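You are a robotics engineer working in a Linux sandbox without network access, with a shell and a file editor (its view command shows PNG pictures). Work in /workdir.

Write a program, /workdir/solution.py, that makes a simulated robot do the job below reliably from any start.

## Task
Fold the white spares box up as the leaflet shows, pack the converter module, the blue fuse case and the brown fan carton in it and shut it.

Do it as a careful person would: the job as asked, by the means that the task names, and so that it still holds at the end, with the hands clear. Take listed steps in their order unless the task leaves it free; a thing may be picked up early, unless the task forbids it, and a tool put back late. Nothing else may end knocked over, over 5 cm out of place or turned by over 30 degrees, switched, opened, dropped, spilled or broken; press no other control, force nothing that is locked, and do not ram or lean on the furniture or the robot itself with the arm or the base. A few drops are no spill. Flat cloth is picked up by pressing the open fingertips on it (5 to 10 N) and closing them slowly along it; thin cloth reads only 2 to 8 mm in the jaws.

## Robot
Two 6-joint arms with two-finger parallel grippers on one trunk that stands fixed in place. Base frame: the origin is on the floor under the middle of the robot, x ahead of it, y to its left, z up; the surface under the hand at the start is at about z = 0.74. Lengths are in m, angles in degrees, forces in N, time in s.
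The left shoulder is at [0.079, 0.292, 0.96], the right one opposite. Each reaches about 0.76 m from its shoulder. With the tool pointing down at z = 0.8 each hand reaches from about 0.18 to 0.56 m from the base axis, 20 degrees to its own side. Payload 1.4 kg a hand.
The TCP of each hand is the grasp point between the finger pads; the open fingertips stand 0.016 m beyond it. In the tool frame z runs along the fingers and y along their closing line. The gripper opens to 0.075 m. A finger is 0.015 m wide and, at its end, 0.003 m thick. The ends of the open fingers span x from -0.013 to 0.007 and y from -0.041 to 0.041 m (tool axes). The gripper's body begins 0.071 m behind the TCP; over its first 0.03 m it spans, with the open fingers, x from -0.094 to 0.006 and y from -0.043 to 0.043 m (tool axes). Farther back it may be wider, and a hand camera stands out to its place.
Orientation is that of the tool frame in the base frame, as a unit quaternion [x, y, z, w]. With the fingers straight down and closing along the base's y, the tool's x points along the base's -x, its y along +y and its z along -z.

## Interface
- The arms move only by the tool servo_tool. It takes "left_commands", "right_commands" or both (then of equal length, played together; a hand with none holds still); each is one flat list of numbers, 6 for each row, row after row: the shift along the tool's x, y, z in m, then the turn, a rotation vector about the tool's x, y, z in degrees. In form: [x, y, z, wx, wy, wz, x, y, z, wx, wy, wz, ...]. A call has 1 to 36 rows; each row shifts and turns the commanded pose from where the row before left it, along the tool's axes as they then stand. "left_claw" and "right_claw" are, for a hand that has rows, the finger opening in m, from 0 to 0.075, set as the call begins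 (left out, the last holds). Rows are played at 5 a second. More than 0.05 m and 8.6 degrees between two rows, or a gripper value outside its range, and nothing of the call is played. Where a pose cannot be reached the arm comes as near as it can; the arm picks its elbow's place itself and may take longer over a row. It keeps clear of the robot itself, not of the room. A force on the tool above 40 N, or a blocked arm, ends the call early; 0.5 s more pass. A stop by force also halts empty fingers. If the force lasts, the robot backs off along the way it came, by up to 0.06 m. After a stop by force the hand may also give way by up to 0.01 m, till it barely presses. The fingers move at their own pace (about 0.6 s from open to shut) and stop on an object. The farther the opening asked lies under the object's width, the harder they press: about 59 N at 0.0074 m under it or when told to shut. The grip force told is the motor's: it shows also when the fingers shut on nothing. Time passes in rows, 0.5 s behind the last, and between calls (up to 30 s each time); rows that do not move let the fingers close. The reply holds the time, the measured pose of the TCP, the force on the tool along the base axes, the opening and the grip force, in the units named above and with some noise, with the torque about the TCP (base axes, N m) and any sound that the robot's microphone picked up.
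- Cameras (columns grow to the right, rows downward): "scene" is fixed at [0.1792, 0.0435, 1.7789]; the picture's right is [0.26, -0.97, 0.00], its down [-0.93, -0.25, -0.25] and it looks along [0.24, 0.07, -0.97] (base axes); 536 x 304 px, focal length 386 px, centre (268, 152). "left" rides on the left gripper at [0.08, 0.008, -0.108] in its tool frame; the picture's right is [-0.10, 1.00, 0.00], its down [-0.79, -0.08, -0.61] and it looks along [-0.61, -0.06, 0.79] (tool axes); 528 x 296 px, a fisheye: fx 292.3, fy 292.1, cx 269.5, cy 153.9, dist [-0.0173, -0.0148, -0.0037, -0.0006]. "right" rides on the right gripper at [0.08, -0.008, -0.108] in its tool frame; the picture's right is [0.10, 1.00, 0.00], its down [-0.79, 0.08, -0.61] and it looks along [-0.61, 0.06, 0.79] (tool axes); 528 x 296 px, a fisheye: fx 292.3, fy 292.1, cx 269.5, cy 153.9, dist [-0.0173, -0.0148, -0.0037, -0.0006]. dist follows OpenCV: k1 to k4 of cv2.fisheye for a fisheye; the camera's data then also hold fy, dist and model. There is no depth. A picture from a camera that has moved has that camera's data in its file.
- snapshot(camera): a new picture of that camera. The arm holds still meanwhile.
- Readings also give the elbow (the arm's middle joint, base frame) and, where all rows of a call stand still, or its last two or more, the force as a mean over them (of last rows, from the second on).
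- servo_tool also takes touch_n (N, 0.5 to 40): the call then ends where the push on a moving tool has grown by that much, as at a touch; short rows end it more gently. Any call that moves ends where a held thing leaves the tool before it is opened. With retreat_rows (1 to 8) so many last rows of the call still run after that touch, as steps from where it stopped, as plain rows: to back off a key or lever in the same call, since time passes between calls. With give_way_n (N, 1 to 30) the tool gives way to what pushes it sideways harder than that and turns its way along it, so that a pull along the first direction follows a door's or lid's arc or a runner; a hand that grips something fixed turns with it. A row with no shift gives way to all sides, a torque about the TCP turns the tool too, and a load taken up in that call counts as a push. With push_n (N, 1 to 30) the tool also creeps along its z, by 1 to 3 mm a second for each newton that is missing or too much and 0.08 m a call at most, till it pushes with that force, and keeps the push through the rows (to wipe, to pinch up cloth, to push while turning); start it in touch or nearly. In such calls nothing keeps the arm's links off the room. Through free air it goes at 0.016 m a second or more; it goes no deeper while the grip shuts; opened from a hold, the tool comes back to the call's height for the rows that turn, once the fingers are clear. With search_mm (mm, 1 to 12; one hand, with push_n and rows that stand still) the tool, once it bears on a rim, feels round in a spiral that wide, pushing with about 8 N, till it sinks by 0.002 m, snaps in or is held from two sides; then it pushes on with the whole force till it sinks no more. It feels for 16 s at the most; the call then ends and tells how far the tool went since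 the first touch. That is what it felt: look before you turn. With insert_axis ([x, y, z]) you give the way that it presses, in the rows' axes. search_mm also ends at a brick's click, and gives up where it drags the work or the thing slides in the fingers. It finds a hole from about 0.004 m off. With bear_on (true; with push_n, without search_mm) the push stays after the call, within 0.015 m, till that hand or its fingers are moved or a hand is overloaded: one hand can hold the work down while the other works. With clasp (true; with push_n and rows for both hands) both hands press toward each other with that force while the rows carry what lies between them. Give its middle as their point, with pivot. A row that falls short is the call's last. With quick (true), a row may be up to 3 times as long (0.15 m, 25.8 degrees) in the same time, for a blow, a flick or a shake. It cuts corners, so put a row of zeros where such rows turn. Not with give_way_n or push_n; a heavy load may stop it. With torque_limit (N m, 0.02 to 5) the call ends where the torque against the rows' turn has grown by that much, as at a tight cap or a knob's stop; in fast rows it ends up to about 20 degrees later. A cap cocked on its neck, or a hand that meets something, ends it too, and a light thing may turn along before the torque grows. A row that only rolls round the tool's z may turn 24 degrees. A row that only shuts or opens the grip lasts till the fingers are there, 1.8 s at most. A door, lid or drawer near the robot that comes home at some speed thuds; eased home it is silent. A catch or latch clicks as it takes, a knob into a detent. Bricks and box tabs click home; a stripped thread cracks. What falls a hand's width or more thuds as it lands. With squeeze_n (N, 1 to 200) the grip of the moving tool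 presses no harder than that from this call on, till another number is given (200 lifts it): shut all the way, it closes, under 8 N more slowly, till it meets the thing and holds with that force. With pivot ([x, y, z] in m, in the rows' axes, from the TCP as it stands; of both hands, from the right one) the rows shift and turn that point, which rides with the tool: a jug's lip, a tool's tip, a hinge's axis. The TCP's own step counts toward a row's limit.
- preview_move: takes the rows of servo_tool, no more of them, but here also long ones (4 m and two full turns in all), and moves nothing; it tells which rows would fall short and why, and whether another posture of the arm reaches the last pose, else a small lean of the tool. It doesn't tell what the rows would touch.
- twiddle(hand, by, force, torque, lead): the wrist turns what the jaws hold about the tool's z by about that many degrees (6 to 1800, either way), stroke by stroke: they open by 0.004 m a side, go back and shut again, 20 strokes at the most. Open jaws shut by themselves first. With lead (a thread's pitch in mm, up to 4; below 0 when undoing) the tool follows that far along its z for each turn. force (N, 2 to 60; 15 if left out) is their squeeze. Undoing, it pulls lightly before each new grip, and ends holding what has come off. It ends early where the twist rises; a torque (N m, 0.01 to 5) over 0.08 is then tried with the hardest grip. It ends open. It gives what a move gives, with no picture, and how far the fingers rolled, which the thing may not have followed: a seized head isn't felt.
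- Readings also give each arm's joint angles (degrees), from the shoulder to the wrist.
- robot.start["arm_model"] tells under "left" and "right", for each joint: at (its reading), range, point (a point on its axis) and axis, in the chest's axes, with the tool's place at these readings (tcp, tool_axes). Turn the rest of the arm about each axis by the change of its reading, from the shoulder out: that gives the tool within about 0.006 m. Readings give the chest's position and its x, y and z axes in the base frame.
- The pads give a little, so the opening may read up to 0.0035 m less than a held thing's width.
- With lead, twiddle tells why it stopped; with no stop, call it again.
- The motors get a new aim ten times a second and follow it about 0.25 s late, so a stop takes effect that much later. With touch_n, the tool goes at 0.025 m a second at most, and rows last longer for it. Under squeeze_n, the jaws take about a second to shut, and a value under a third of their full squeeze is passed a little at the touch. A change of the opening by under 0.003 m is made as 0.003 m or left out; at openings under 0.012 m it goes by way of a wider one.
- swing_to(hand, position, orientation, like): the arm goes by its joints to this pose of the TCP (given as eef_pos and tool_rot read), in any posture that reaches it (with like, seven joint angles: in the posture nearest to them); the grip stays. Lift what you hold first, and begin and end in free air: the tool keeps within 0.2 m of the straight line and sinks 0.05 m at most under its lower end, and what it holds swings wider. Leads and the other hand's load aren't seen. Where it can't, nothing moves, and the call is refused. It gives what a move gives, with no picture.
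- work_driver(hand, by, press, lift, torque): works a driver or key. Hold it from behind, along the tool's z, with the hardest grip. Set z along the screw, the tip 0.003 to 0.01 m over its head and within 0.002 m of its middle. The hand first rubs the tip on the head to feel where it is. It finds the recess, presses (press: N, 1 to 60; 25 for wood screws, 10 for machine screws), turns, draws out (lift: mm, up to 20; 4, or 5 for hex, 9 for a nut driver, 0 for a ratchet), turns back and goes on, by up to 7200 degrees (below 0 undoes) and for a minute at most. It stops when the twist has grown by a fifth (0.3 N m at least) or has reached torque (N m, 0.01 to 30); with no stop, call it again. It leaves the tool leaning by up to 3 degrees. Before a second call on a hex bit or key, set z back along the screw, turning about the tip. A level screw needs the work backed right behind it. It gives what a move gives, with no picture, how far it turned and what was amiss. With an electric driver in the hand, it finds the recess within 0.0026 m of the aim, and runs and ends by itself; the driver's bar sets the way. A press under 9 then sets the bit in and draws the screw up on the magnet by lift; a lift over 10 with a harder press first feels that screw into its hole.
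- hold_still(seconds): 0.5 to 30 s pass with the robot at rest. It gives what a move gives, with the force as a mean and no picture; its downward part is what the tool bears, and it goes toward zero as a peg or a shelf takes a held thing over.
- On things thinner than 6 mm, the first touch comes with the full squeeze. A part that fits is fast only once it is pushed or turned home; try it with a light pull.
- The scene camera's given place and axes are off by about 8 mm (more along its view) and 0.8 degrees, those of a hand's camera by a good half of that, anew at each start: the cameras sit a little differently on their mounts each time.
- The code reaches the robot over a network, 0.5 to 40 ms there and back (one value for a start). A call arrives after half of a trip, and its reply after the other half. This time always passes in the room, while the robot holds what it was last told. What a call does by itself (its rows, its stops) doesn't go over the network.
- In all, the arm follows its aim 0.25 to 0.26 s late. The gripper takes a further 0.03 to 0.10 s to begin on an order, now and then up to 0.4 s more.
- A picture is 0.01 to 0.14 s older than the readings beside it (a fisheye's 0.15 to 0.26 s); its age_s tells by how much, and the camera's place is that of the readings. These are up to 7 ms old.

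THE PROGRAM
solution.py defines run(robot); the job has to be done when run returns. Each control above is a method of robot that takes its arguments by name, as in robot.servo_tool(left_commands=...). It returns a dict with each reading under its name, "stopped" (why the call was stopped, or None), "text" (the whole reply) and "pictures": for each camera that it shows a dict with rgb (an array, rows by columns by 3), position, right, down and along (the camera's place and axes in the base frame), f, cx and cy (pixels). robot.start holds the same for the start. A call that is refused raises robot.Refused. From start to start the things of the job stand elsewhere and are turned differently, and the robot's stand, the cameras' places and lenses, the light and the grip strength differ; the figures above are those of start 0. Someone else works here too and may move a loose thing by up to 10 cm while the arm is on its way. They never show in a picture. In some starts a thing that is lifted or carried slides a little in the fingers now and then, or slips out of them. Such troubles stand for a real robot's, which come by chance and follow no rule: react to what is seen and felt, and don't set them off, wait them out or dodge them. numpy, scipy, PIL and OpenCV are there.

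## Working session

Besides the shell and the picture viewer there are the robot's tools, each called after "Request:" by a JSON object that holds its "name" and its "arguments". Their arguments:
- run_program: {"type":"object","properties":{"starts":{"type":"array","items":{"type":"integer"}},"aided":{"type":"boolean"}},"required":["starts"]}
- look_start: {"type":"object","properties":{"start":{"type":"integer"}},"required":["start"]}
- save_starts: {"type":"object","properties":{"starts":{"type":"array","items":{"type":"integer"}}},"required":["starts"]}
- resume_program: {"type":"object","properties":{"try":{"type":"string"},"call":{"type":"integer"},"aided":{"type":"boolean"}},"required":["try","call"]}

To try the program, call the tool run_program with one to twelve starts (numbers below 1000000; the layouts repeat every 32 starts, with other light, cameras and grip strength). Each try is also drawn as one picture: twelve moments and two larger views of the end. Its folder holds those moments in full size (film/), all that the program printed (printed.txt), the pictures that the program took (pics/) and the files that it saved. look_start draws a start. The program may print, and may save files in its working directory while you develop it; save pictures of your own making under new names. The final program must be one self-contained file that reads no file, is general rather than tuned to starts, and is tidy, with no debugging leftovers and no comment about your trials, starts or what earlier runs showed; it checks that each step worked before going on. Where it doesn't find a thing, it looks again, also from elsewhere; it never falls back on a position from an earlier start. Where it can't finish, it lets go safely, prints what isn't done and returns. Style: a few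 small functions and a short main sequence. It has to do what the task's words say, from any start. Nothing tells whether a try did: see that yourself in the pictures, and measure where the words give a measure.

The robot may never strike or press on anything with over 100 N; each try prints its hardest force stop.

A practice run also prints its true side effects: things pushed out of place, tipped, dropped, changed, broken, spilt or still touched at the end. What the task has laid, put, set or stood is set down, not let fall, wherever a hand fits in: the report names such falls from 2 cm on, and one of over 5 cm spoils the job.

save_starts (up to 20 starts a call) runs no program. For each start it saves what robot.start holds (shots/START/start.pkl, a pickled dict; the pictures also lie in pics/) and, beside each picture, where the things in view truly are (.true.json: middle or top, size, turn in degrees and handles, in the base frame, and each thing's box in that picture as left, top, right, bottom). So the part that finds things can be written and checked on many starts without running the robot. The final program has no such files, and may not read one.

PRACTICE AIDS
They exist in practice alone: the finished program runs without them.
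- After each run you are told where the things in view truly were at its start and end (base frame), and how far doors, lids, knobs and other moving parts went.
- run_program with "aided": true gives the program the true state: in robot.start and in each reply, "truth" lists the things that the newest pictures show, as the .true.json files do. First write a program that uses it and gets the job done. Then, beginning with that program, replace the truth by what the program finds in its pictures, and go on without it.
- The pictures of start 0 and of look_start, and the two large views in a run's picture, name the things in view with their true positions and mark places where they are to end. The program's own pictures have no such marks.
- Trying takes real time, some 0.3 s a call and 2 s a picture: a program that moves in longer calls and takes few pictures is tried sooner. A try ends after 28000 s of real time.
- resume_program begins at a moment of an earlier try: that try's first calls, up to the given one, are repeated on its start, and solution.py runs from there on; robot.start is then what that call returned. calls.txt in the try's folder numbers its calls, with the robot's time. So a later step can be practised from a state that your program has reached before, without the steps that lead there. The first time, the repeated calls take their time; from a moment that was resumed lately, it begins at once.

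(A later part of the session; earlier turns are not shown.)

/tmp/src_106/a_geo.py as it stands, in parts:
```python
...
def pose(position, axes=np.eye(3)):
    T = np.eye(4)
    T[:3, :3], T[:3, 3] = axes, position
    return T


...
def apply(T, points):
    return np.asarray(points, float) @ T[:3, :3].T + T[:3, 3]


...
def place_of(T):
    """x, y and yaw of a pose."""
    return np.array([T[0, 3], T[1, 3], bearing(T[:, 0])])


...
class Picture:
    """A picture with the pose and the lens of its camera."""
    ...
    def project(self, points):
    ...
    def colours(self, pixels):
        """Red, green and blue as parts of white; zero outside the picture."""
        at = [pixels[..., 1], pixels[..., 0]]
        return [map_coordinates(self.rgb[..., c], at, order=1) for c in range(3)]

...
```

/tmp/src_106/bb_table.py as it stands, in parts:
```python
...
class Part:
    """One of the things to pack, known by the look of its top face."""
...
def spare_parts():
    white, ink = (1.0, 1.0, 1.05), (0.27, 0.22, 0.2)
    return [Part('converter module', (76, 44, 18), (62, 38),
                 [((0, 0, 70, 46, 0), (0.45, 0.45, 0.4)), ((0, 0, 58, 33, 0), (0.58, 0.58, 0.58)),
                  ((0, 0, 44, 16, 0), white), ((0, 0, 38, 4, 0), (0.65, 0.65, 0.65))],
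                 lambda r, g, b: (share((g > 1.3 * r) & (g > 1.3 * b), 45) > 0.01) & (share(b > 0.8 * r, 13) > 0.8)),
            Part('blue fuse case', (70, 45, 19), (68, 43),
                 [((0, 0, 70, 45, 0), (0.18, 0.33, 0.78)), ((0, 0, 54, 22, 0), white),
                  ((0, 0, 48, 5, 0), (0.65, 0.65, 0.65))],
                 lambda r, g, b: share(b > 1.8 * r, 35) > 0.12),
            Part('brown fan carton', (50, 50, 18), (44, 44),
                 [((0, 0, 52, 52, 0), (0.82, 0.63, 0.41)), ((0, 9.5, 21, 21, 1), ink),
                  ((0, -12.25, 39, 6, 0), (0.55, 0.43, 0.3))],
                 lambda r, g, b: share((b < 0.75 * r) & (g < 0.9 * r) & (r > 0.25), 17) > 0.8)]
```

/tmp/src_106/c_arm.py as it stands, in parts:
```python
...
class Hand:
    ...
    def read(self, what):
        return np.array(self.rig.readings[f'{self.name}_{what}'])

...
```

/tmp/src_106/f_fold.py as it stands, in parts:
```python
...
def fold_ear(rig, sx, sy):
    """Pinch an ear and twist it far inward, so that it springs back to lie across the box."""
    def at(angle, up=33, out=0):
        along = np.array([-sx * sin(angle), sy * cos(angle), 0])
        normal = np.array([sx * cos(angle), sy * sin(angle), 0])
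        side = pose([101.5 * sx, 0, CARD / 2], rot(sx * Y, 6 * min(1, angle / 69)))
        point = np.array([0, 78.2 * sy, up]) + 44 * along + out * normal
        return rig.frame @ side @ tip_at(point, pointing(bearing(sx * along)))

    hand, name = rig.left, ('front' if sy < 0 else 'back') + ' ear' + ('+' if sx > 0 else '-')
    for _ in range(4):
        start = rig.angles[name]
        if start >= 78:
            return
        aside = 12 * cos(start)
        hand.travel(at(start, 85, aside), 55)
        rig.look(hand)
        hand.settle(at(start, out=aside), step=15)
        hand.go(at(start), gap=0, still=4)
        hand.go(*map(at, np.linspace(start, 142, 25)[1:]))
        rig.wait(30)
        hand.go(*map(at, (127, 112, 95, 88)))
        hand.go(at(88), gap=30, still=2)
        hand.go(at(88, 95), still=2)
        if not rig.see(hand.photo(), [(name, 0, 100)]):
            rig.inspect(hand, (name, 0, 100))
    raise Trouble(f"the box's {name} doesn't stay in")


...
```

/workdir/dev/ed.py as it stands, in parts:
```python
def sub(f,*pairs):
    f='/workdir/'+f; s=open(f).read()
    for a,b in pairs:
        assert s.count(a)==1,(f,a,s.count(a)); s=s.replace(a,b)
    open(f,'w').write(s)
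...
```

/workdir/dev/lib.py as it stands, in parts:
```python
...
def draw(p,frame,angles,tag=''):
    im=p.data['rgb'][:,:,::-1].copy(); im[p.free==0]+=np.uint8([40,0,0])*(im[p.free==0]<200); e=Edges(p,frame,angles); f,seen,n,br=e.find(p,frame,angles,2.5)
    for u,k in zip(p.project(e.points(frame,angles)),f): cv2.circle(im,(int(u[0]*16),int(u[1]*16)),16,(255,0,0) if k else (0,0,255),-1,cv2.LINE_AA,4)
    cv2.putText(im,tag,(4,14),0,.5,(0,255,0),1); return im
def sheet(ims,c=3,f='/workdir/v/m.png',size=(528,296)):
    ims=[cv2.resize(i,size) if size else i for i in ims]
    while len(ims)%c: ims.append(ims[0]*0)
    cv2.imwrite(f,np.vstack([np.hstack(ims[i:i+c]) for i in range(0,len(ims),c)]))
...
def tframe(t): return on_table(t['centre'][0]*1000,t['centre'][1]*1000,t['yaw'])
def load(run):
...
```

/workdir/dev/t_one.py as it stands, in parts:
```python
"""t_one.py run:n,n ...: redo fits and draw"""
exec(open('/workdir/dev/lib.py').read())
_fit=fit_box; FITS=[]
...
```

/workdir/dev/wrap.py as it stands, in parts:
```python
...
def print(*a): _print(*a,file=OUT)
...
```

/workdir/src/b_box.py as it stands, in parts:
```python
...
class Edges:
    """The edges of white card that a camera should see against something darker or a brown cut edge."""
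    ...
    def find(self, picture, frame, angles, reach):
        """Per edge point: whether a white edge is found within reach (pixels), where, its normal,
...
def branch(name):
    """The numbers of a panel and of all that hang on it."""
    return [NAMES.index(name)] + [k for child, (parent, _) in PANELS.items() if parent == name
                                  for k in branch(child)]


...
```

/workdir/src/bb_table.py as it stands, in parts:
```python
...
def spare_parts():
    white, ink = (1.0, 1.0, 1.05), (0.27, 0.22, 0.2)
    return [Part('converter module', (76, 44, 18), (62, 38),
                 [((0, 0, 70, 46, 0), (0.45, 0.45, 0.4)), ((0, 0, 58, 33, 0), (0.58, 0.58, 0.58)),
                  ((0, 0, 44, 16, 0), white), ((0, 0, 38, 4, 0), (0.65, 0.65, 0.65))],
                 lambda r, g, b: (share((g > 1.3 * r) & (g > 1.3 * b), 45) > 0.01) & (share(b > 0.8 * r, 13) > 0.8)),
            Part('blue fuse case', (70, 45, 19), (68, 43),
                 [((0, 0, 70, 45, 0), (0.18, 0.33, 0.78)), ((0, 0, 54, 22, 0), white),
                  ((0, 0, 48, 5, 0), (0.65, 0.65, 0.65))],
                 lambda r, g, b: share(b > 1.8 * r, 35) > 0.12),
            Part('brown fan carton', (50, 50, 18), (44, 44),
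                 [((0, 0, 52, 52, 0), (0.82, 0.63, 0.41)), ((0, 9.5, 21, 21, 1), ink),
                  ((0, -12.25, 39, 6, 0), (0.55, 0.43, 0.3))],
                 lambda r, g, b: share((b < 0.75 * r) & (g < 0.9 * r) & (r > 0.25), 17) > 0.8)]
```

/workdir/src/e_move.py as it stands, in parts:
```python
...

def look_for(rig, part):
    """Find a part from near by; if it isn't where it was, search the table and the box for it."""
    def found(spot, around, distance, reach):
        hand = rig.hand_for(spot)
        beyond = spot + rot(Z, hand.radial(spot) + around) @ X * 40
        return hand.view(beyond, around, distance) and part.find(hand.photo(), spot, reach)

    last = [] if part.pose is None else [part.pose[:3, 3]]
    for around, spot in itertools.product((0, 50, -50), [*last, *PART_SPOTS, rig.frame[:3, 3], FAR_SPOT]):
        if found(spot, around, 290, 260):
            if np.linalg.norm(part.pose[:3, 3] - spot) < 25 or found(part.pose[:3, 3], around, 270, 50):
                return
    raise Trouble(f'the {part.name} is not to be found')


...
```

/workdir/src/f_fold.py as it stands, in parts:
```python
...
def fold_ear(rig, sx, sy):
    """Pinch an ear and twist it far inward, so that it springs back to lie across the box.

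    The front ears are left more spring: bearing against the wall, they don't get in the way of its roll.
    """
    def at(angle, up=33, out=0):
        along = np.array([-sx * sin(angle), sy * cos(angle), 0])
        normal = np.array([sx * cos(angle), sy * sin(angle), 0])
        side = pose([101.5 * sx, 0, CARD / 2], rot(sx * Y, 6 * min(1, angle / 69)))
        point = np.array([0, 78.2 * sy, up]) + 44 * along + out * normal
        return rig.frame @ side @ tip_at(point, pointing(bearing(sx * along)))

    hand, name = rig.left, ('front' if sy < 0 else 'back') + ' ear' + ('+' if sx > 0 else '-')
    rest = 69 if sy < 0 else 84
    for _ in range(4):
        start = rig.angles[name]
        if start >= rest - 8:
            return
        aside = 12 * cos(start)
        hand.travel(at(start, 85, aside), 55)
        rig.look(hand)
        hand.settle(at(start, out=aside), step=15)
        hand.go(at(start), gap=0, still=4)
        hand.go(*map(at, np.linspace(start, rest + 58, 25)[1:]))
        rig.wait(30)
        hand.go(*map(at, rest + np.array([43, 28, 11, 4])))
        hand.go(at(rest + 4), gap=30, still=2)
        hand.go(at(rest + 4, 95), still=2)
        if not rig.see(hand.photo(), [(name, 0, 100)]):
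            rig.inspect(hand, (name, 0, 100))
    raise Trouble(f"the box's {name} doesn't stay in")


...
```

```bash
cd /workdir; cat dev/lib.py; cat > /tmp/a.py <<'E'
exec(open('/workdir/dev/lib.py').read())
L=pickle.load(open('runs/111_start33/log.pkl','rb'))
st=pickle.load(open('runs/111_start33/state_1026.pkl','rb'))
print([np.round(place_of(p)) for p in st['parts']])
ims=[]
for p in L['pics']:
    if 1027<p['n']<1036:
        d=dict(p['data']); d['rgb']=cv2.imdecode(d['rgb'],1)
        pic=Picture(d,p['camera'],p['white'])
        t=p['truth'].get('converter module')
        part=spare_parts()[0]; part.pose=st['parts'][0]
        ok=part.find(pic,part.pose[:3,3],20 if p['n']%4==2 else 260)
        print(p['n'],ok,np.round(place_of(part.pose)),t and np.round(place_of(tframe(t))),np.round(p['pose'][:3,3]))
        ims.append(d['rgb'][...,::-1])
cv2.imwrite('v/m.png',np.vstack([np.hstack(ims[:2]),np.hstack(ims[2:4])]))
E
python /tmp/a.py
```

```text
import glob,pickle,time,json,sys,os
SRC=os.environ.get('SRC','/workdir/src')
exec(compile(''.join(open(f).read() for f in sorted(glob.glob(SRC+'/[a-z]*_*.py'))),'ALL','exec'))
np.set_printoptions(precision=1,suppress=True,linewidth=220)
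KEY=dict(zip('fw wt iw bw lid fl sR efR ebR wR sL efL ebL wL'.split(),NAMES[1:])); ABB={v:k for k,v in KEY.items()}
SHORT={'white spares box left side':'sL','white spares box right side':'sR','white spares box left front ear':'efL','white spares box right front ear':'efR',
'white spares box left back ear':'ebL','white spares box right back ear':'ebR','white spares box front wall':'fw','white spares box wall top':'wt','white spares box inner wall':'iw',
'white spares box back wall':'bw','white spares box lid':'lid','white spares box left lid wing':'wL','white spares box right lid wing':'wR','white spares box lid flap':'fl','white spares box':'box'}
def draw(p,frame,angles,tag=''):
    im=p.data['rgb'][:,:,::-1].copy(); im[p.free==0]+=np.uint8([40,0,0])*(im[p.free==0]<200); e=Edges(p,frame,angles); f,seen,n,br=e.find(p,frame,angles,2.5)
    for u,k in zip(p.project(e.points(frame,angles)),f): cv2.circle(im,(int(u[0]*16),int(u[1]*16)),16,(255,0,0) if k else (0,0,255),-1,cv2.LINE_AA,4)
    cv2.putText(im,tag,(4,14),0,.5,(0,255,0),1); return im
def sheet(ims,c=3,f='/workdir/v/m.png',size=(528,296)):
    ims=[cv2.resize(i,size) if size else i for i in ims]
    while len(ims)%c: ims.append(ims[0]*0)
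    cv2.imwrite(f,np.vstack([np.hstack(ims[i:i+c]) for i in range(0,len(ims),c)]))
def shot_truth(i):
    T={}
    for f in glob.glob('/workdir/shots/%d/pics/*.true.json'%i):
        d=json.load(open(f)); d=d if isinstance(d,list) else d.get('things',d)
        for t in d: T[SHORT.get(t['name'],t['name'])]=t
    return T
def tframe(t): return on_table(t['centre'][0]*1000,t['centre'][1]*1000,t['yaw'])
def load(run):
    L=pickle.load(open(glob.glob('/workdir/runs/%s*/log.pkl'%run)[0],'rb'))
    for p in L['pics']:
        p['data']['rgb']=cv2.imdecode(p['data']['rgb'],1); p['pic']=Picture(p['data'],p['camera'],p.get('white'))
        if p['pose'] is not None:
            gap=1000*[l for l in L['log'] if l['n']<=p['n'] and 'clock' in l['r']][-1]['r'][p['cam']+'_finger_gap'] if 'gap' not in p else p['gap']
            for side in(1,-1): p['pic'].cover(apply(p['pose'],(FINGER+[0,gap/2,0])*[1,side,1]))
            p['pic'].cover(apply(p['pose'],PALM))
    return L
[array([ 534., -116.,  -76.]), array([ 380., -229.,  -26.]), array([ 347., -151.,    6.])]
1028 True [ 535. -116.  -77.] [ 526. -124.  103.] [ 471. -154.  839.]
1030 False [ 534. -116.  -76.] [ 526. -124.  103.] [ 547. -161.  834.]
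1032 True [ 534. -116.  -76.] [ 526. -124.  103.] [ 469. -155.  839.]
1034 False [ 534. -116.  -76.] [ 526. -124.  103.] [ 545. -160.  834.]
```

View /workdir/v/m.png

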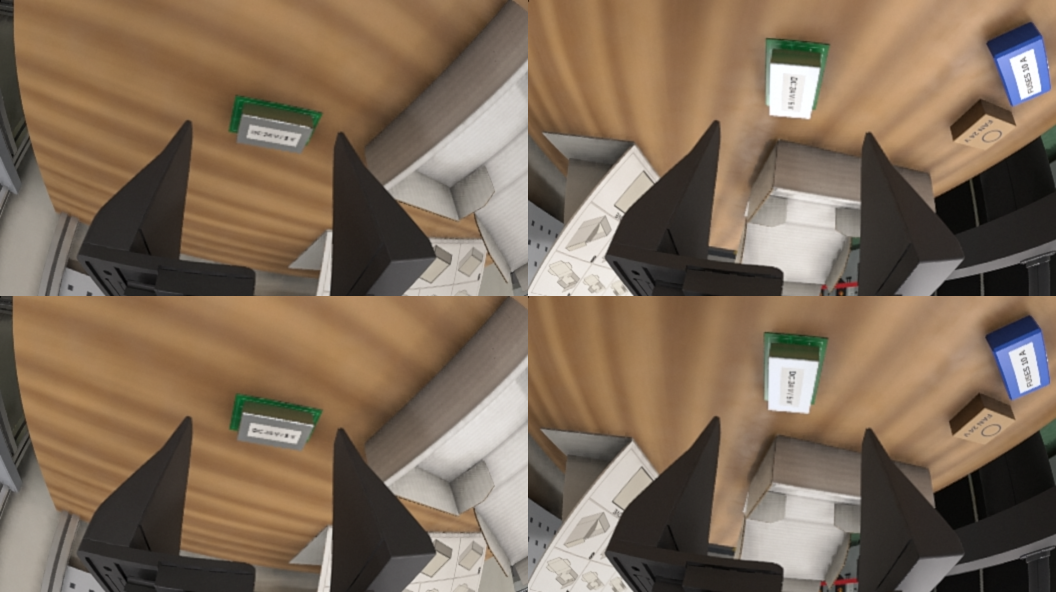

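```bash
cd /workdir; cat > dev/t_gl.py <<'E'
exec(open('/workdir/dev/lib.py').read())
white=(1,1,1.05)
def conv(rim,can,lab,txt):
    p=spare_parts()[0]
    return Part('c',(76,44,18),(62,38),[((0,0,70,46,0),rim),((0,0,58,33,0),(can,)*3),((0,0,44,16,0),tuple(lab*np.array(white))),((0,0,38,4,0),(txt,)*3)],p.colour)
V=[conv((.45,.45,.4),.58,1,.65),conv((.4,.45,.35),.72,1,.75),conv((.3,.4,.3),1.05,1,.8)]
_min=minimize; SC=[0]
def minimize(*a,**k):
    r=_min(*a,**k); SC[0]=-r.fun; return r
for run in sys.argv[1:]:
  for f in sorted(glob.glob('/workdir/runs/%s*/log.pkl'%run)):
    L=load(f.split('/')[-2]); by={l['n']:l['by'] for l in L['log']}; k=0
    for p in L['pics']:
        t=p['truth'].get('converter module')
        if not t or not ('pick_up' in by[p['n']] or 'look_for' in by[p['n']] or 'lies_at' in by[p['n']]): continue
        T=tframe(t); u=p['pic'].project(T[:3,3]+18*Z)
        if not(120<u[0]<400 and 40<u[1]<220) or np.linalg.norm(p['camera'][:3,3]-T[:3,3])>330: continue
        k+=1
        if k>6: break
        o=[]
        for v in V:
            SC[0]=0; v.pose=T; ok=v.find(p['pic'],T[:3,3],25); e=place_of(inv(T)@v.pose)
            o.append('%.2f %s'%(SC[0],np.round(e).astype(int) if ok else '-'))
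        can=np.median(p['pic'].colours(p['pic'].project(apply(T,[(0,12,18),(0,-12,18),(15,12,18),(-15,-12,18),(15,-12,18),(-15,12,18)])))[2])
        print(f.split('/')[-2][4:],p['n'],by[p['n']][-3][:6],'%.2f'%can,' | '.join(o))
E
python dev/t_gl.py 111 106
```

```text
start33 46 look_f 0.40 0.85 [ 11 -10   0] | 0.75 [10 -9  1] | 0.55 -
start33 55 look_f 0.48 0.87 [  6 -10   1] | 0.82 [ 6 -9  1] | 0.62 [ 6 -8  1]
start33 1028 look_f 0.41 0.88 [  5 -11   0] | 0.83 [  5 -10   0] | 0.63 [ 5 -9  1]
start33 1030 pack 0.67 0.45 - | 0.73 [  7 -13   0] | 0.91 [  7 -13   0]
start33 1032 look_f 0.46 0.86 [  6 -10   1] | 0.81 [ 6 -9  1] | 0.63 [ 6 -8  1]
start33 1034 pack 0.61 0.46 - | 0.74 [  7 -12   0] | 0.92 [  7 -12   1]
start39 76 look_f 0.54 0.89 [ 0 -1  1] | 0.90 [ 0 -1  1] | 0.72 [ 0 -1  1]
start39 85 look_f 0.52 0.90 [0 1 0] | 0.91 [0 1 0] | 0.73 [0 1 0]
start39 95 look_f 0.87 0.60 [-7 -1  1] | 0.66 [-2 -1  0] | 0.64 [-2 -1  0]
start39 1078 look_f 0.56 0.89 [0 0 1] | 0.93 [0 0 0] | 0.77 [1 0 1]
start39 1080 pack 0.53 0.88 [ 0 -2  1] | 0.92 [ 0 -2  1] | 0.78 [ 1 -1  1]
start39 1096 lies_a 0.63 0.84 [-3 -2  0] | 0.86 [-2 -1  0] | 0.72 [-1 -1  0]
start47 63 look_f 0.59 0.87 [-10  -4  -1] | 0.91 [-10  -4  -1] | 0.78 [-11  -4  -1]
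start47 69 look_f 0.17 0.00 - | 0.00 - | 0.00 -
start47 1158 look_f 0.45 0.92 [-9 -5 -1] | 0.90 [-10  -5  -1] | 0.70 [-10  -5  -1]
start47 1160 pack 0.57 0.85 [-11  -3  -1] | 0.89 [-12  -4  -1] | 0.76 [-12  -4  -1]
start47 1179 lies_a 0.49 0.83 [-7  1 -2] | 0.82 [-8  0 -2] | 0.66 [-8  0 -2]
start47 1200 lies_a 0.54 0.82 [-9  2 -2] | 0.81 [-10   1  -2] | 0.66 [-10   1  -2]
start52 1074 look_f 0.44 0.91 [ 7 -9  1] | 0.93 [ 6 -9  1] | 0.76 [ 6 -9  0]
start52 1076 pack 0.47 0.87 [ 6 -9 -1] | 0.92 [ 5 -9  0] | 0.77 [  5 -10   0]
start52 1095 lies_a 0.54 0.84 [15 -2 -1] | 0.82 [14 -3 -1] | 0.67 [14 -3 -1]
start52 1125 lies_a 0.53 0.81 [14 -1 -1] | 0.79 [13 -2 -1] | 0.65 [13 -2 -1]
start52 1146 lies_a 0.58 0.83 [13 -1 -1] | 0.83 [12 -1 -1] | 0.70 [12 -2 -1]
start54 188 look_f 0.39 0.67 [ -9  -6 -21] | 0.60 [ -9  -8 -21] | 0.51 -
start54 197 look_f 0.55 0.67 [-11  -6 -19] | 0.63 [-10  -8 -22] | 0.54 -
start54 1164 look_f 0.61 0.86 [-6 -6  0] | 0.87 [-6 -7  0] | 0.69 [-6 -7  2]
start54 1166 pack 0.63 0.87 [-4 -5  0] | 0.90 [-4 -5  1] | 0.75 [-5 -5  1]
start54 1183 lies_a 0.54 0.81 [ 4 -1 -1] | 0.83 [ 3 -1  0] | 0.71 [ 3 -2  0]
start54 1202 lies_a 0.56 0.80 [1 1 0] | 0.82 [1 0 0] | 0.69 [0 0 0]
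start55 1133 look_f 0.62 0.89 [-4 17  0] | 0.86 [-3 17  0] | 0.63 [-2 17  1]
start55 1135 pack 0.53 0.86 [-5 15  0] | 0.88 [-4 15  0] | 0.70 [-2 15  0]
start55 1152 lies_a 0.61 0.85 [-17   8  -1] | 0.84 [-16   9  -1] | 0.53 -
start55 1173 lies_a 0.51 0.83 [-17   7  -1] | 0.82 [-16   8  -1] | 0.53 -
start55 1192 lies_a 0.50 0.85 [-17   7  -1] | 0.83 [-16   7  -1] | 0.68 [-15   8  -1]
start18 71 look_f 0.66 0.94 [ -4 -17   1] | 0.89 [ -3 -17   1] | 0.65 [ -3 -18   1]
start18 80 look_f 0.63 0.87 [ -5 -17   1] | 0.83 [ -4 -18   1] | 0.62 [ -4 -18   1]
start18 1048 look_f 0.59 0.89 [ -3 -17   1] | 0.85 [ -3 -17   1] | 0.64 [ -2 -18   1]
start18 1050 pack 0.49 0.80 [  1 -10   0] | 0.88 [  1 -10   0] | 0.79 [  1 -10   0]
start18 1065 lies_a 0.47 0.85 [10 -6  0] | 0.81 [11 -5  0] | 0.64 [12 -5  0]
start18 1084 lies_a 0.51 0.82 [12 -7  0] | 0.78 [13 -6  0] | 0.62 [15 -6  0]
start23 983 look_f 0.56 0.89 [-4 14  0] | 0.84 [-3 14  0] | 0.59 -
start23 985 pack 0.52 0.88 [-5 12  0] | 0.88 [-5 12  0] | 0.68 [-4 12  0]
start23 1008 lies_a 0.50 0.84 [-15   4  -1] | 0.82 [-14   4  -1] | 0.66 [-13   5  -1]
start23 1031 lies_a 0.50 0.80 [-13   3  -1] | 0.77 [-12   3   0] | 0.61 [-11   4  -1]
start23 1056 lies_a 0.56 0.79 [-14   3   0] | 0.77 [-13   3   0] | 0.62 [-12   4  -1]
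start7 67 look_f 0.63 0.86 [-5  9  0] | 0.87 [-4  9  0] | 0.68 [-4 10  0]
start7 75 look_f 0.42 0.88 [-3 12 -1] | 0.89 [-2 12  0] | 0.71 [-2 12  0]
start7 86 look_f 0.51 0.56 - | 0.62 [-9 11  0] | 0.57 -
start9 64 look_f 0.53 0.93 [-12   1   0] | 0.87 [-13   1   0] | 0.62 [-14   2   0]
start9 75 look_f 0.45 0.94 [-13   5   1] | 0.88 [-13   5   1] | 0.64 [-14   5   1]
start9 972 look_f 0.46 0.94 [-13   5   1] | 0.89 [-13   5   1] | 0.65 [-14   5   1]
start9 974 pack 0.54 0.87 [-13   1   0] | 0.92 [-14   1   1] | 0.78 [-14   1   1]
start9 991 lies_a 0.65 0.82 [-6 -3 -1] | 0.82 [-7 -4 -1] | 0.67 [-8 -5 -1]
start9 1027 lies_a 0.62 0.80 [-8 -2  0] | 0.76 [-9 -3  0] | 0.60 -
```

```bash
cd /workdir; for s in 33 55 52 47; do echo $s; grep -E "^conv" runs/111_start$s/out.txt | cut -c1-220; grep " see " runs/111_start$s/out.txt | tail -2 | cut -c1-100;  grep " see " runs/111_start$s/out.txt | head -2 | cut -c1-100; done; python - <<'E'
exec(open('/workdir/dev/lib.py').read())
L=pickle.load(open('runs/111_start33/log.pkl','rb'))
for p in L['pics']:
    if p['n'] in (1026,1028,1030):
        print(p['n'],{k:(v['centre'],v['yaw']) for k,v in p['truth'].items() if 'yaw' in v and k in('box','converter module','blue fuse case')}, place_of(p['frame']))
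E
```

```text
33
converter [638. -19. -77.]/[631. -25. 103.] blue [ 380. -229.  -26.]/[ 373. -229.  -26.] brown [ 347. -151.    6.]/[ 340. -150.   95.]
converter [ 534. -116.  -76.]/[ 526. -124.  103.] blue [ 380. -229.  -26.]/[ 373. -229.  -26.] brown [ 347. -151.    6.]/[ 340. -150.   95.]
1002 l see [(178, 0.94)] [413  57   0] e[1 1 0 0] fl 90/91
1026 r see [(212, 0.93)] [413  55   0] e[ 1  2 -3  1] bw 32/32
75 l see [(131, 0.92)] [388 241   4] e[0 2 2 0] sR 12/13
95 l see [(133, 0.92)] [385 241   3] e[1 1 2 0] sR 15/14
55
converter [ 561. -216.   -8.]/[ 554. -202.  172.] blue [ 389. -258.   65.]/[ 376. -251.   65.] brown [ 307. -198.  -16.]/[ 294. -191. -105.]
converter [ 561. -216.   -8.]/[ 554. -202.  172.] blue [ 389. -258.   65.]/[ 376. -251.   65.] brown [ 307. -198.  -16.]/[ 294. -191. -105.]
converter [378.  59.  -5.]/[361.  68. 176.] blue [376.   1.  -4.]/[358.  10.  -3.] brown [457.  12.  -4.]/[437.  21. 177.]
1108 l see [(195, 0.97)] [418  36  -3] e[29 -2  4  1] fl 91/91
1131 r see [(198, 0.9)] [408  29  -4] e[18 -5 -1  0] bw 29/24
87 l see [(138, 0.91)] [374 241   3] e[25 -4  4  0] sR 9/10
104 l see [(128, 0.91)] [368 241   3] e[24 -4  4  0] sR 17/19
52
converter [ 411. -144.   28.]/[ 404. -147.   41.] blue [ 283. -120.   15.]/[ 270. -117. -165.] brown [ 340. -287.    1.]/[ 331. -285.   92.]
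converter [ 411. -144.   28.]/[ 404. -147.   41.] blue [ 283. -120.   15.]/[ 270. -117. -165.] brown [ 340. -287.    1.]/[ 331. -285.   92.]
converter [402.  63.  -0.]/[388.  65.   1.] blue [404.   5.   1.]/[ 389.    6. -179.] brown [487.  24.   2.]/[471.  25.   3.]
1050 l see [(194, 0.98)] [427  34   1] e[ 2 -5  1  0] fl 90/91
1072 r see [(265, 0.99)] [437  33   1] e[12 -1 -1 -1] bw 27/25
95 l see [(138, 0.93)] [388 239   5] e[ 3 -5  1 -1] sR 11/11
111 l see [(132, 0.92)] [383 239   5] e[ 3 -5  1  0] sR 16/17
47
converter [ 407. -178.  -13.]/[ 417. -175.  -13.] blue [ 520. -257.  -14.]/[ 531. -253.  166.] brown None/[ 624. -187.   84.]
converter [ 407. -178.  -13.]/[ 417. -175.  -13.] blue [ 520. -257.  -14.]/[ 531. -253.  166.] brown [ 550. -148.   -8.]/[ 560. -147.   84.]
converter [382.  80.  -1.]/[389.  79.   1.] blue [383.  20.  -1.]/[391.  19. 180.] brown [466.  36.  -3.]/[472.  35.  89.]
1135 l see [(183, 0.98)] [419  50   0] e[-9  1 -1  0] fl 89/90
1156 r see [(166, 0.9)] [419  47   0] e[-9  2  1  0] bw 27/26
149 l see [(133, 0.92)] [393 243   6] e[-7  1  1  0] sR 8/8
166 l see [(133, 0.92)] [400 242   6] e[-7  1  1 -1] sR 8/9
1026 {'box': ([0.411, 0.053, 0.741], -1.0), 'blue fuse case': ([0.373, -0.229, 0.749], -26.0), 'converter module': ([0.526, -0.124, 0.749], 103.0)} [414.8  55.4  -0.7]
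1028 {'box': ([0.411, 0.053, 0.741], -1.0), 'blue fuse case': ([0.373, -0.229, 0.749], -26.0), 'converter module': ([0.526, -0.124, 0.749], 103.0)} [412.5  55.4  -0.3]
1030 {'box': ([0.411, 0.053, 0.741], -1.0), 'blue fuse case': ([0.373, -0.229, 0.749], -26.0), 'converter module': ([0.526, -0.124, 0.749], 103.0)} [412.5  55.4  -0.3]
```

```bash
cd /workdir; for s in runs/111_start* runs/106_start* runs/107* runs/108* runs/109* runs/110*; do echo $s; grep -E "^## [0-9]+ (fold_ears|crease_top|raise_front|roll_over|pinch_home|press_roll)|HEARD|STOP.*(roll|pinch|raise_front|swing)" $s/out.txt | sed -E 's/ t=[0-9]+ real [0-9]+//; s/ eb[LR] [0-9]+//g' | cut -c1-110; done
```

```text
runs/111_start33
## 429 fold_ears efL 73 efR 73 sL 82 sR 82
## 539 crease_top iw 7 wt 57 fw 9 efL 74 efR 75 sL 77 sR 76
## 581 raise_front iw 7 wt 55 fw 83 efL 94 efR 94 sL 74 sR 74
## 595 roll_over iw 30 wt 62 fw 92 efL 114 efR 114 sL 85 sR 85
## 605 pinch_home iw 16 wt 63 fw 52 efL 81 efR 81 sL 82 sR 82
## 649 raise_front iw 15 wt 54 fw 85 efL 96 efR 96 sL 78 sR 78
## 665 roll_over iw 105 wt 70 fw 90 efL 90 efR 90 sL 88 sR 88
671 HEARD click, click
## 674 pinch_home iw 100 wt 80 fw 90 efL 90 efR 90 sL 89 sR 89
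## 692 press_roll iw 89 wt 90 fw 90 efL 90 efR 90 sL 89 sR 89
runs/111_start39
## 511 fold_ears sL 82 efL 73 sR 84 efR 74
## 627 crease_top sL 76 efL 74 fw 9 sR 78 wt 60 iw 4 efR 75
## 670 raise_front sL 74 efL 97 fw 84 sR 76 wt 57 iw 4 efR 95
## 684 roll_over sL 89 efL 90 fw 89 sR 89 wt 85 iw 80 efR 90
689 HEARD click, click
## 692 pinch_home sL 89 efL 90 fw 90 sR 89 wt 81 iw 98 efR 90
## 705 press_roll sL 89 efL 90 fw 90 sR 89 wt 92 iw 88 efR 90
runs/111_start47
## 547 fold_ears efL 73 sL 82 sR 82 efR 73
## 671 crease_top efL 74 sL 76 wt 62 fw 10 iw 6 sR 75 efR 75
## 716 raise_front efL 102 sL 75 wt 54 fw 88 iw 6 sR 74 efR 102
## 730 roll_over efL 115 sL 86 wt 78 fw 92 iw 6 sR 86 efR 115
## 740 pinch_home efL 81 sL 82 wt 64 fw 52 iw 32 sR 82 efR 81
## 779 raise_front efL 104 sL 81 wt 52 fw 90 iw 29 sR 81 efR 104
## 794 roll_over efL 90 sL 89 wt 70 fw 90 iw 105 sR 89 efR 90
801 HEARD click, click
## 804 pinch_home efL 90 sL 89 wt 81 fw 90 iw 98 sR 89 efR 90
## 820 press_roll efL 90 sL 89 wt 91 fw 90 iw 88 sR 89 efR 90
runs/111_start52
## 456 fold_ears efL 73 sL 82 sR 82 efR 73
## 577 crease_top iw 4 efL 74 wt 61 fw 9 sL 76 sR 76 efR 75
## 617 raise_front iw 4 efL 94 wt 55 fw 83 sL 74 sR 75 efR 94
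## 631 roll_over iw 32 efL 113 wt 62 fw 92 sL 86 sR 86 efR 113
## 641 pinch_home iw 34 efL 81 wt 62 fw 52 sL 82 sR 82 efR 81
## 678 raise_front iw 32 efL 97 wt 52 fw 86 sL 80 sR 80 efR 96
## 693 roll_over iw 89 efL 90 wt 79 fw 89 sL 89 sR 89 efR 90
698 HEARD click, click
## 701 pinch_home iw 98 efL 90 wt 81 fw 90 sL 89 sR 89 efR 90
## 718 press_roll iw 88 efL 90 wt 91 fw 90 sL 89 sR 89 efR 90
runs/111_start54
## 551 fold_ears efR 73 sR 82 efL 73 sL 82
## 671 crease_top efR 75 iw 13 wt 53 fw 9 sR 76 efL 74 sL 76
## 717 raise_front efR 104 iw 13 wt 47 fw 90 sR 75 efL 104 sL 75
## 731 roll_over efR 112 iw 36 wt 56 fw 92 sR 85 efL 112 sL 85
## 741 pinch_home efR 81 iw 35 wt 57 fw 52 sR 82 efL 81 sL 81
## 785 raise_front efR 103 iw 33 wt 46 fw 92 sR 80 efL 104 sL 80
## 800 roll_over efR 90 iw 95 wt 75 fw 89 sR 88 efL 90 sL 88
806 HEARD click, click
## 809 pinch_home efR 90 iw 100 wt 80 fw 90 sR 89 efL 90 sL 89
## 826 press_roll efR 90 iw 90 wt 90 fw 90 sR 89 efL 90 sL 89
runs/111_start55
## 466 fold_ears efL 73 efR 74 sR 83 sL 82
## 591 crease_top iw 10 wt 56 fw 9 efL 74 efR 75 sR 77 sL 76
## 632 raise_front iw 9 wt 50 fw 84 efL 95 efR 94 sR 75 sL 74
## 646 roll_over iw 33 wt 60 fw 92 efL 112 efR 112 sR 85 sL 85
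## 656 pinch_home iw 35 wt 57 fw 52 efL 81 efR 82 sR 83 sL 82
## 696 raise_front iw 34 wt 50 fw 84 efL 94 efR 91 sR 80 sL 80
## 712 roll_over iw 102 wt 72 fw 89 efL 90 efR 90 sR 88 sL 88
719 HEARD click, click
## 722 pinch_home iw 99 wt 80 fw 90 efL 90 efR 90 sR 89 sL 89
## 739 press_roll iw 89 wt 90 fw 90 efL 90 efR 90 sR 89 sL 89
runs/106_start18
## 453 fold_ears efR 84 efL 84 sL 82 sR 82
## 574 crease_top iw 9 wt 58 fw 9 efR 84 efL 84 sL 82 sR 81
## 616 raise_front iw 9 wt 56 fw 49 efR 84 efL 84 sL 81 sR 80
## 648 roll_over iw 114 wt 20 fw 90 efR 98 efL 98 sL 92 sR 92
649 STOP stopped in row 3 (right hand): the held thing left the tool ['pinch_home:1429', 'go:771', 'play:634']
## 659 pinch_home iw 101 wt 78 fw 90 efR 90 efL 90 sL 89 sR 89
674 HEARD click, click
## 676 press_roll iw 96 wt 83 fw 90 efR 90 efL 90 sL 89 sR 89
runs/106_start20
## 446 fold_ears efL 84 sL 82 sR 82 efR 85
## 562 crease_top iw 8 efL 83 wt 58 fw 9 sL 82 sR 81 efR 84
## 606 raise_front iw 8 efL 84 wt 58 fw 47 sL 80 sR 81 efR 85
## 639 roll_over iw 116 efL 91 wt 16 fw 90 sL 84 sR 92 efR 99
## 649 pinch_home iw 69 efL 84 wt 43 fw 52 sL 82 sR 82 efR 85
## 689 raise_front iw 65 efL 84 wt 37 fw 52 sL 82 sR 82 efR 85
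## 718 roll_over iw 88 efL 91 wt 23 fw 60 sL 82 sR 82 efR 91
721 STOP stopped in row 19 (right hand): the held thing left the tool ['pinch_home:1434', 'go:639', 'play:634'
## 729 pinch_home iw 22 efL 84 wt 23 fw 52 sL 78 sR 79 efR 85
## 771 raise_front iw 34 efL 84 wt 31 fw 52 sL 78 sR 78 efR 85
## 804 roll_over iw 105 efL 90 wt 70 fw 90 sL 88 sR 88 efR 90
## 814 pinch_home iw 62 efL 84 wt 32 fw 53 sL 82 sR 82 efR 85
## 855 raise_front iw 62 efL 84 wt 31 fw 53 sL 81 sR 81 efR 85
## 884 roll_over iw 82 efL 90 wt 31 fw 52 sL 81 sR 81 efR 90
887 STOP stopped in row 10 (right hand): the held thing left the tool ['pinch_home:1434', 'go:639', 'play:634'
## 895 pinch_home iw 23 efL 84 wt 21 fw 52 sL 80 sR 80 efR 85
runs/106_start22
137 HEARD thud
runs/106_start23
## 434 fold_ears efL 84 efR 84 sR 83 sL 82
## 555 crease_top iw 16 wt 51 fw 9 efL 83 efR 84 sR 83 sL 81
## 595 raise_front iw 16 wt 51 fw 48 efL 84 efR 85 sR 82 sL 80
## 629 roll_over iw 106 wt 70 fw 90 efL 90 efR 90 sR 88 sL 88
## 639 pinch_home iw 103 wt 76 fw 90 efL 90 efR 90 sR 89 sL 89
654 HEARD click, click
## 656 press_roll iw 93 wt 86 fw 90 efL 90 efR 90 sR 89 sL 89
runs/106_start7
312 HEARD thud
runs/106_start9
## 405 fold_ears sL 82 sR 82 efL 85 efR 84
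## 537 crease_top sL 82 sR 82 fw 9 efL 84 wt 58 iw 11 efR 84
## 581 raise_front sL 81 sR 81 fw 51 efL 85 wt 56 iw 11 efR 84
## 613 roll_over sL 90 sR 90 fw 89 efL 90 wt 97 iw 63 efR 90
618 HEARD click, click
## 621 pinch_home sL 89 sR 89 fw 90 efL 90 wt 81 iw 98 efR 90
## 637 press_roll sL 89 sR 89 fw 90 efL 90 wt 91 iw 88 efR 90
runs/107_start20
## 606 raise_front iw 8 efL 92 wt 58 fw 85 sL 80 sR 81 efR 92
## 626 roll_over iw 85 efL 90 wt 82 fw 89 sL 89 sR 89 efR 90
631 HEARD click, click
## 634 pinch_home iw 99 efL 90 wt 80 fw 90 sL 89 sR 89 efR 90
## 650 press_roll iw 88 efL 90 wt 91 fw 90 sL 89 sR 89 efR 90
runs/108_start20
## 603 raise_front iw 8 efL 92 wt 58 fw 85 sL 80 sR 81 efR 92
## 617 roll_over iw 90 efL 90 wt 78 fw 89 sL 90 sR 90 efR 90
622 HEARD click, click
## 625 pinch_home iw 99 efL 90 wt 80 fw 90 sL 89 sR 89 efR 90
runs/109_start20
## 607 raise_front iw 8 efL 101 wt 56 fw 90 sL 81 sR 81 efR 100
## 621 roll_over iw 92 efL 90 wt 77 fw 89 sL 90 sR 90 efR 90
626 HEARD click, click
## 629 pinch_home iw 99 efL 90 wt 80 fw 90 sL 89 sR 89 efR 90
runs/110_start20
## 602 raise_front iw 8 efL 87 wt 58 fw 78 sL 80 sR 81 efR 87
## 617 roll_over iw 108 efL 89 wt 12 fw 71 sL 90 sR 90 efR 89
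622 STOP stopped in row 15 (right hand): the held thing left the tool ['pinch_home:1437', 'go:644', 'play:639'
## 628 pinch_home iw 72 efL 84 wt 36 fw 52 sL 82 sR 82 efR 85
```

```bash
cd /workdir; python - <<'E'
import sys; sys.path.insert(0,'dev')
from ed import *
sub('src/f_fold.py',('''    """Pinch an ear and twist it far inward, so that it springs back to lie across the box.

    The front ears are left more spring: bearing against the wall, they don't get in the way of its roll.
    """''','''    """Pinch an ear and twist it far inward, so that it springs back to lie across the box."""'''),
('''    rest = 69 if sy < 0 else 84
''',''),('if start >= rest - 8:','if start >= 76:'),('np.linspace(start, rest + 58, 25)','np.linspace(start, 142, 25)'),
('hand.go(*map(at, rest + np.array([43, 28, 11, 4])))','hand.go(*map(at, (127, 112, 95, 88)))'),('hand.go(at(rest + 4), gap=30','hand.go(at(88), gap=30'),('at(rest + 4, 95)','at(88, 95)'))
sub('src/bb_table.py',('''[((0, 0, 70, 46, 0), (0.45, 0.45, 0.4)), ((0, 0, 58, 33, 0), (0.58, 0.58, 0.58)),
                  ((0, 0, 44, 16, 0), white), ((0, 0, 38, 4, 0), (0.65, 0.65, 0.65))]''','''[((0, 0, 70, 46, 0), (0.4, 0.45, 0.35)), ((0, 0, 58, 33, 0), (0.72, 0.72, 0.72)),
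                  ((0, 0, 44, 16, 0), white), ((0, 0, 38, 4, 0), (0.75, 0.75, 0.75))]'''))
E
cat dev/ed.py; python dev/sm.py 111 | cut -c1-400; cat dev/lp.py
```

```text
def sub(f,*pairs):
    f='/workdir/'+f; s=open(f).read()
    for a,b in pairs:
        assert s.count(a)==1,(f,a,s.count(a)); s=s.replace(a,b)
    open(f,'w').write(s)
def cut(f,a,b,new):
    f='/workdir/'+f; s=open(f).read(); assert s.count(a)==1,(a,s.count(a)); i=s.index(a); j=s.index(b,i+1) if b else len(s); open(f,'w').write(s[:i]+new+s[j:])
111_start33 14MISS 
 #31 survey t=71 S Dco 
 #58 make_room t=125 sR:13 84!F40(ratchet) 87!F40(ratchet) 14 20 123!F40(ratchet) 28 32 73 S 82 S sL:15 21 26 33 37 74 82 
 #336 fold_sides t=730 T S ebR:84 efR:73 ebL:84 efL:73 
 #429 fold_ears t=1008 S iw:10/6@453 
 #539 crease_top t=1160 
 #581 raise_front t=1218 
 #595 roll_over t=1230 
 #605 pinch_home t=1260 609MISS 
 #611 front_stands=False t=1274 
 #649 raise_front t=1332 659!F40(follow) 662!left(follow) 
 #665 roll_over t=1348 671 HEARD click, click 
 #674 pinch_home t=1371 
 #682 front_stands=True t=1384 
 #692 press_roll t=1408 
 #694 front_stands=True t=1411 
 #694 fold_front t=1411 C 712!F40(fold_up,ratchet) wR:18 28 35 71 96 C wL:8/18@822 26 32 36 74 97 fl:15/20@928 31 C 74 91 
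 #1002 crease_lid t=2078 bw:32 
 #1026 raise_lid t=2146 TROUBLE the converter module can't be picked up
111_start39 
 #28 survey t=57 S T S T S Dco Dbr Dbl 
 #109 make_room t=201 sR:12 20 152!F40(ratchet) 29 30 188!F40(ratchet) 36 S 73 84 S sL:16 22 27 319!F40(ratchet) 31 33 36 S 72 82 
 #418 fold_sides t=869 S S ebR:84 efR:74 ebL:85 efL:73 
 #511 fold_ears t=1146 S S iw:7/2@542 
 #627 crease_top t=1307 
 #670 raise_front t=1365 
 #684 roll_over t=1378 689 HEARD click, click 
 #692 pinch_home t=1398 
 #696 front_stands=True t=1408 
 #705 press_roll t=1431 
 #707 front_stands=True t=1435 
 #707 fold_front t=1435 C wR:15/19@732 746!F40(fold_up,ratchet) 29 34 73 98 C wL:24/20@840 28 34 40 74 93 C fl:17/21@963 32 40 C 74 92 
 #1053 crease_lid t=2163 bw:30/24@1076 
 #1076 raise_lid t=2229 
 #1141 pack_parts t=2317 
 #1175 swing_lid_over t=2373 
 #1192 tuck_flap t=2390 
 #1195 press_lid t=2426 
 #1200 lid_is_shut=True t=2437 
 #1200 shut_lid t=2437
111_start47 
 #29 survey t=67 S T S Dbr 
 #85 make_room t=174 T S T S T S T S S sR:8 9 S 17 207!F40(ratchet) 23 28 30 38 S 73 81 S T S sL:16 373!F40(ratchet) 24 28 32 73 82 
 #458 fold_sides t=936 S S ebR:84 efR:73 ebL:84 efL:73 
 #547 fold_ears t=1213 S S iw:8/4@582 
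 #671 crease_top t=1384 
 #716 raise_front t=1444 
 #730 roll_over t=1458 
 #740 pinch_home t=1488 
 #744 front_stands=False t=1497 
 #779 raise_front t=1552 788!left(follow) 789!left() 792!left(follow) 
 #794 roll_over t=1568 801 HEARD click, click 
 #804 pinch_home t=1595 
 #811 front_stands=True t=1606 
 #820 press_roll t=1630 
 #822 front_stands=True t=1634 
 #822 fold_front t=1634 C wR:16 23 30 38 74 92 C wL:22/17@965 33/28@983 33 73 92 C fl:20 31 74 90 
 #1135 crease_lid t=2327 bw:26 
 #1156 raise_lid t=2392 
 #1220 pack_parts t=2481 
 #1254 swing_lid_over t=2537 
 #1270 tuck_flap t=2553 
 #1273 press_lid t=2589 
 #1278 lid_is_shut=True t=2600 
 #1278 shut_lid t=2600
111_start52 
 #29 survey t=67 S T S 
 #59 make_room t=116 T S T S sR:11 17 21 31 157!F40(ratchet) 36 S 38 75 112/82@237 S T S sL:1 16 24 35 73 82 
 #373 fold_sides t=778 S ebR:84 efR:73 ebL:84 efL:73 
 #456 fold_ears t=1044 S S iw:6/2@488 
 #577 crease_top t=1212 
 #617 raise_front t=1270 
 #631 roll_over t=1283 
 #641 pinch_home t=1313 
 #645 front_stands=False t=1323 
 #678 raise_front t=1377 689!left(follow) 
 #693 roll_over t=1392 698 HEARD click, click 
 #701 pinch_home t=1413 
 #709 front_stands=True t=1426 
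 #718 press_roll t=1450 
 #720 front_stands=True t=1453 
 #720 fold_front t=1453 C wR:16 26 33 74 99 C wL:20 27 32 36 42 76 96 C fl:21 32 74 91 
 #1050 crease_lid t=2191 bw:25 
 #1072 raise_lid t=2257 Dbl 
 #1146 pack_parts t=2365 
 #1180 swing_lid_over t=2421 
 #1197 tuck_flap t=2438 
 #1200 press_lid t=2474 
 #1205 lid_is_shut=True t=2485 
 #1205 shut_lid t=2485
111_start54 
 #29 survey t=61 S T T S T T S T S T S T S T S T S Dbr 
 #200 make_room t=366 T S sR:10 244!F40(ratchet) 19 25 280!F40(ratchet) 30 73 S 338MISS 82 S S 368!F40(ratchet) sL:15 20 26 30 72 81 
 #470 fold_sides t=943 S ebR:84 efR:73 ebL:84 efL:73 
 #551 fold_ears t=1207 S S iw:10 
 #671 crease_top t=1374 
 #717 raise_front t=1435 
 #731 roll_over t=1449 
 #741 pinch_home t=1476 
 #745 front_stands=False t=1486 
 #785 raise_front t=1545 797!left(follow) 
 #800 roll_over t=1560 806 HEARD click, click 
 #809 pinch_home t=1584 
 #817 front_stands=True t=1597 
 #826 press_roll t=1621 
 #828 front_stands=True t=1624 
 #828 fold_front t=1624 C wR:8 23 885!F40(ratchet) 28 34 74 96 C wL:19 26 34 74 89 fl:19 30 74 90 
 #1138 crease_lid t=2306 bw:25 
 #1162 raise_lid t=2374 
 #1227 pack_parts t=2467 
 #1260 swing_lid_over t=2522 
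 #1276 tuck_flap t=2539 
 #1279 press_lid t=2574 
 #1284 lid_is_shut=True t=2586 
 #1284 shut_lid t=2586
111_start55 
 #29 survey t=66 T S T S 
 #73 make_room t=134 sR:10 19 116!F40(ratchet) 28 138!F40(ratchet) 35 S 73 106/83@198 S S sL:16 21 26 30 33 317!F40(fold_up,ratchet) 61 78 82 
 #374 fold_sides t=741 T S ebR:84 efR:74 ebL:84 efL:73 
 #466 fold_ears t=1024 S S iw:6 
 #591 crease_top t=1194 
 #632 raise_front t=1251 
 #646 roll_over t=1265 
 #656 pinch_home t=1292 
 #660 front_stands=False t=1302 
 #696 raise_front t=1358 705!left(follow) 710!left(follow) 
 #712 roll_over t=1375 719 HEARD click, click 
 #722 pinch_home t=1401 
 #730 front_stands=True t=1414 
 #739 press_roll t=1438 
 #741 front_stands=True t=1441 
 #741 fold_front t=1441 C 763!blk(ratchet) wR:17 786!F40(fold_up,ratchet) 28 36 74 95 C wL:18 24 30 33 944!F40(fold_up,ratchet) 63 70 88 96 fl:20 32 73 91 
 #1108 crease_lid t=2196 bw:29/24@1131 
 #1131 raise_lid t=2263 
 #1192 pack_parts t=2353 
 #1225 swing_lid_over t=2407 
 #1242 tuck_flap t=2424 
 #1245 press_lid t=2460 
 #1250 lid_is_shut=True t=2471 
 #1250 shut_lid t=2471
"""lp.py run first last: errors of the fits; draws them to v/m.png"""
exec(open('/workdir/dev/lib.py').read())
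L=load(sys.argv[1]); ims=[]
for p in L['pics']:
    if int(sys.argv[2])<=p['n']<=int(sys.argv[3]) and 'fit' in p:
        f,a=p['fit'][:2]; t=p['truth']
        print(p['n'],p['cam'][0],p['ok'],to_vector(inv(tframe(t['box']))@f) if 'box' in t else '',' '.join('%s %.0f/%.0f'%(ABB[n],v,t[ABB[n]]['now']) for n,v in a.items() if ABB[n] in t and abs(v-t[ABB[n]]['now'])>3))
        ims.append(draw(p['pic'],f,a,str(p['n'])))
sheet(ims[:9])
```

```bash
cd /workdir; cat > /tmp/a.py <<'E'
exec(open('/workdir/dev/lib.py').read())
ims=[]
for run,n in (('111_start52',237),('111_start55',198),('111_start33',0)):
    L=load(run)
    for p in L['pics']:
        if p['n']==n or (n==0 and p.get('creases') and p['creases'][0][0]=='side+' and p['truth']['sR']['now']>80):
            f,a=p['fit'][:2]; print(run,p['n'],p['creases'],a['side+'])
            ims.append(draw(p['pic'],f,a,str(p['n']))); ims.append(draw(p['pic'],f,{**a,'side+':82},str(p['n'])))
            pic=p['pic']
            for ang in np.arange(60,111,5):
                tr={**a,'side+':ang}; e=Edges(pic,f,tr); found,_,_,due=e.find(pic,f,tr,2.5); own=np.isin(e.owner,branch('side+'))
                print(ang,found.sum(),(due&~found).sum(),found[own].sum(),own.sum(),end=' | ')
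            print()
sheet(ims,2)
E
python /tmp/a.py
```

```text
111_start52 237 (('side+', np.float64(58.971344278268774), 110),) 112.24798640181345
60 91 55 0 44 | 65 91 43 0 43 | 70 91 12 0 43 | 75 91 12 0 36 | 80 121 12 30 33 | 85 133 12 33 33 | 90 121 42 5 67 | 95 130 46 11 79 | 100 145 45 24 91 | 105 146 45 24 91 | 110 146 45 24 91 | 
111_start55 198 (('side+', np.float64(56.975109020180184), 110),) 106.29594637204195
60 94 57 0 45 | 65 94 56 0 44 | 70 94 12 0 44 | 75 94 12 0 35 | 80 128 12 34 34 | 85 138 12 35 35 | 90 123 43 4 70 | 95 137 47 14 84 | 100 150 45 25 93 | 105 150 46 25 94 | 110 151 46 25 94 | 
111_start33 198 (('side+', np.float64(57.68909803537814), 110),) 81.3637039767673
60 91 54 1 43 | 65 92 53 2 43 | 70 92 12 2 42 | 75 94 12 4 43 | 80 123 12 33 33 | 85 123 12 33 33 | 90 127 40 8 66 | 95 117 45 0 66 | 100 142 43 23 87 | 105 143 44 23 88 | 110 144 44 23 88 | 
```

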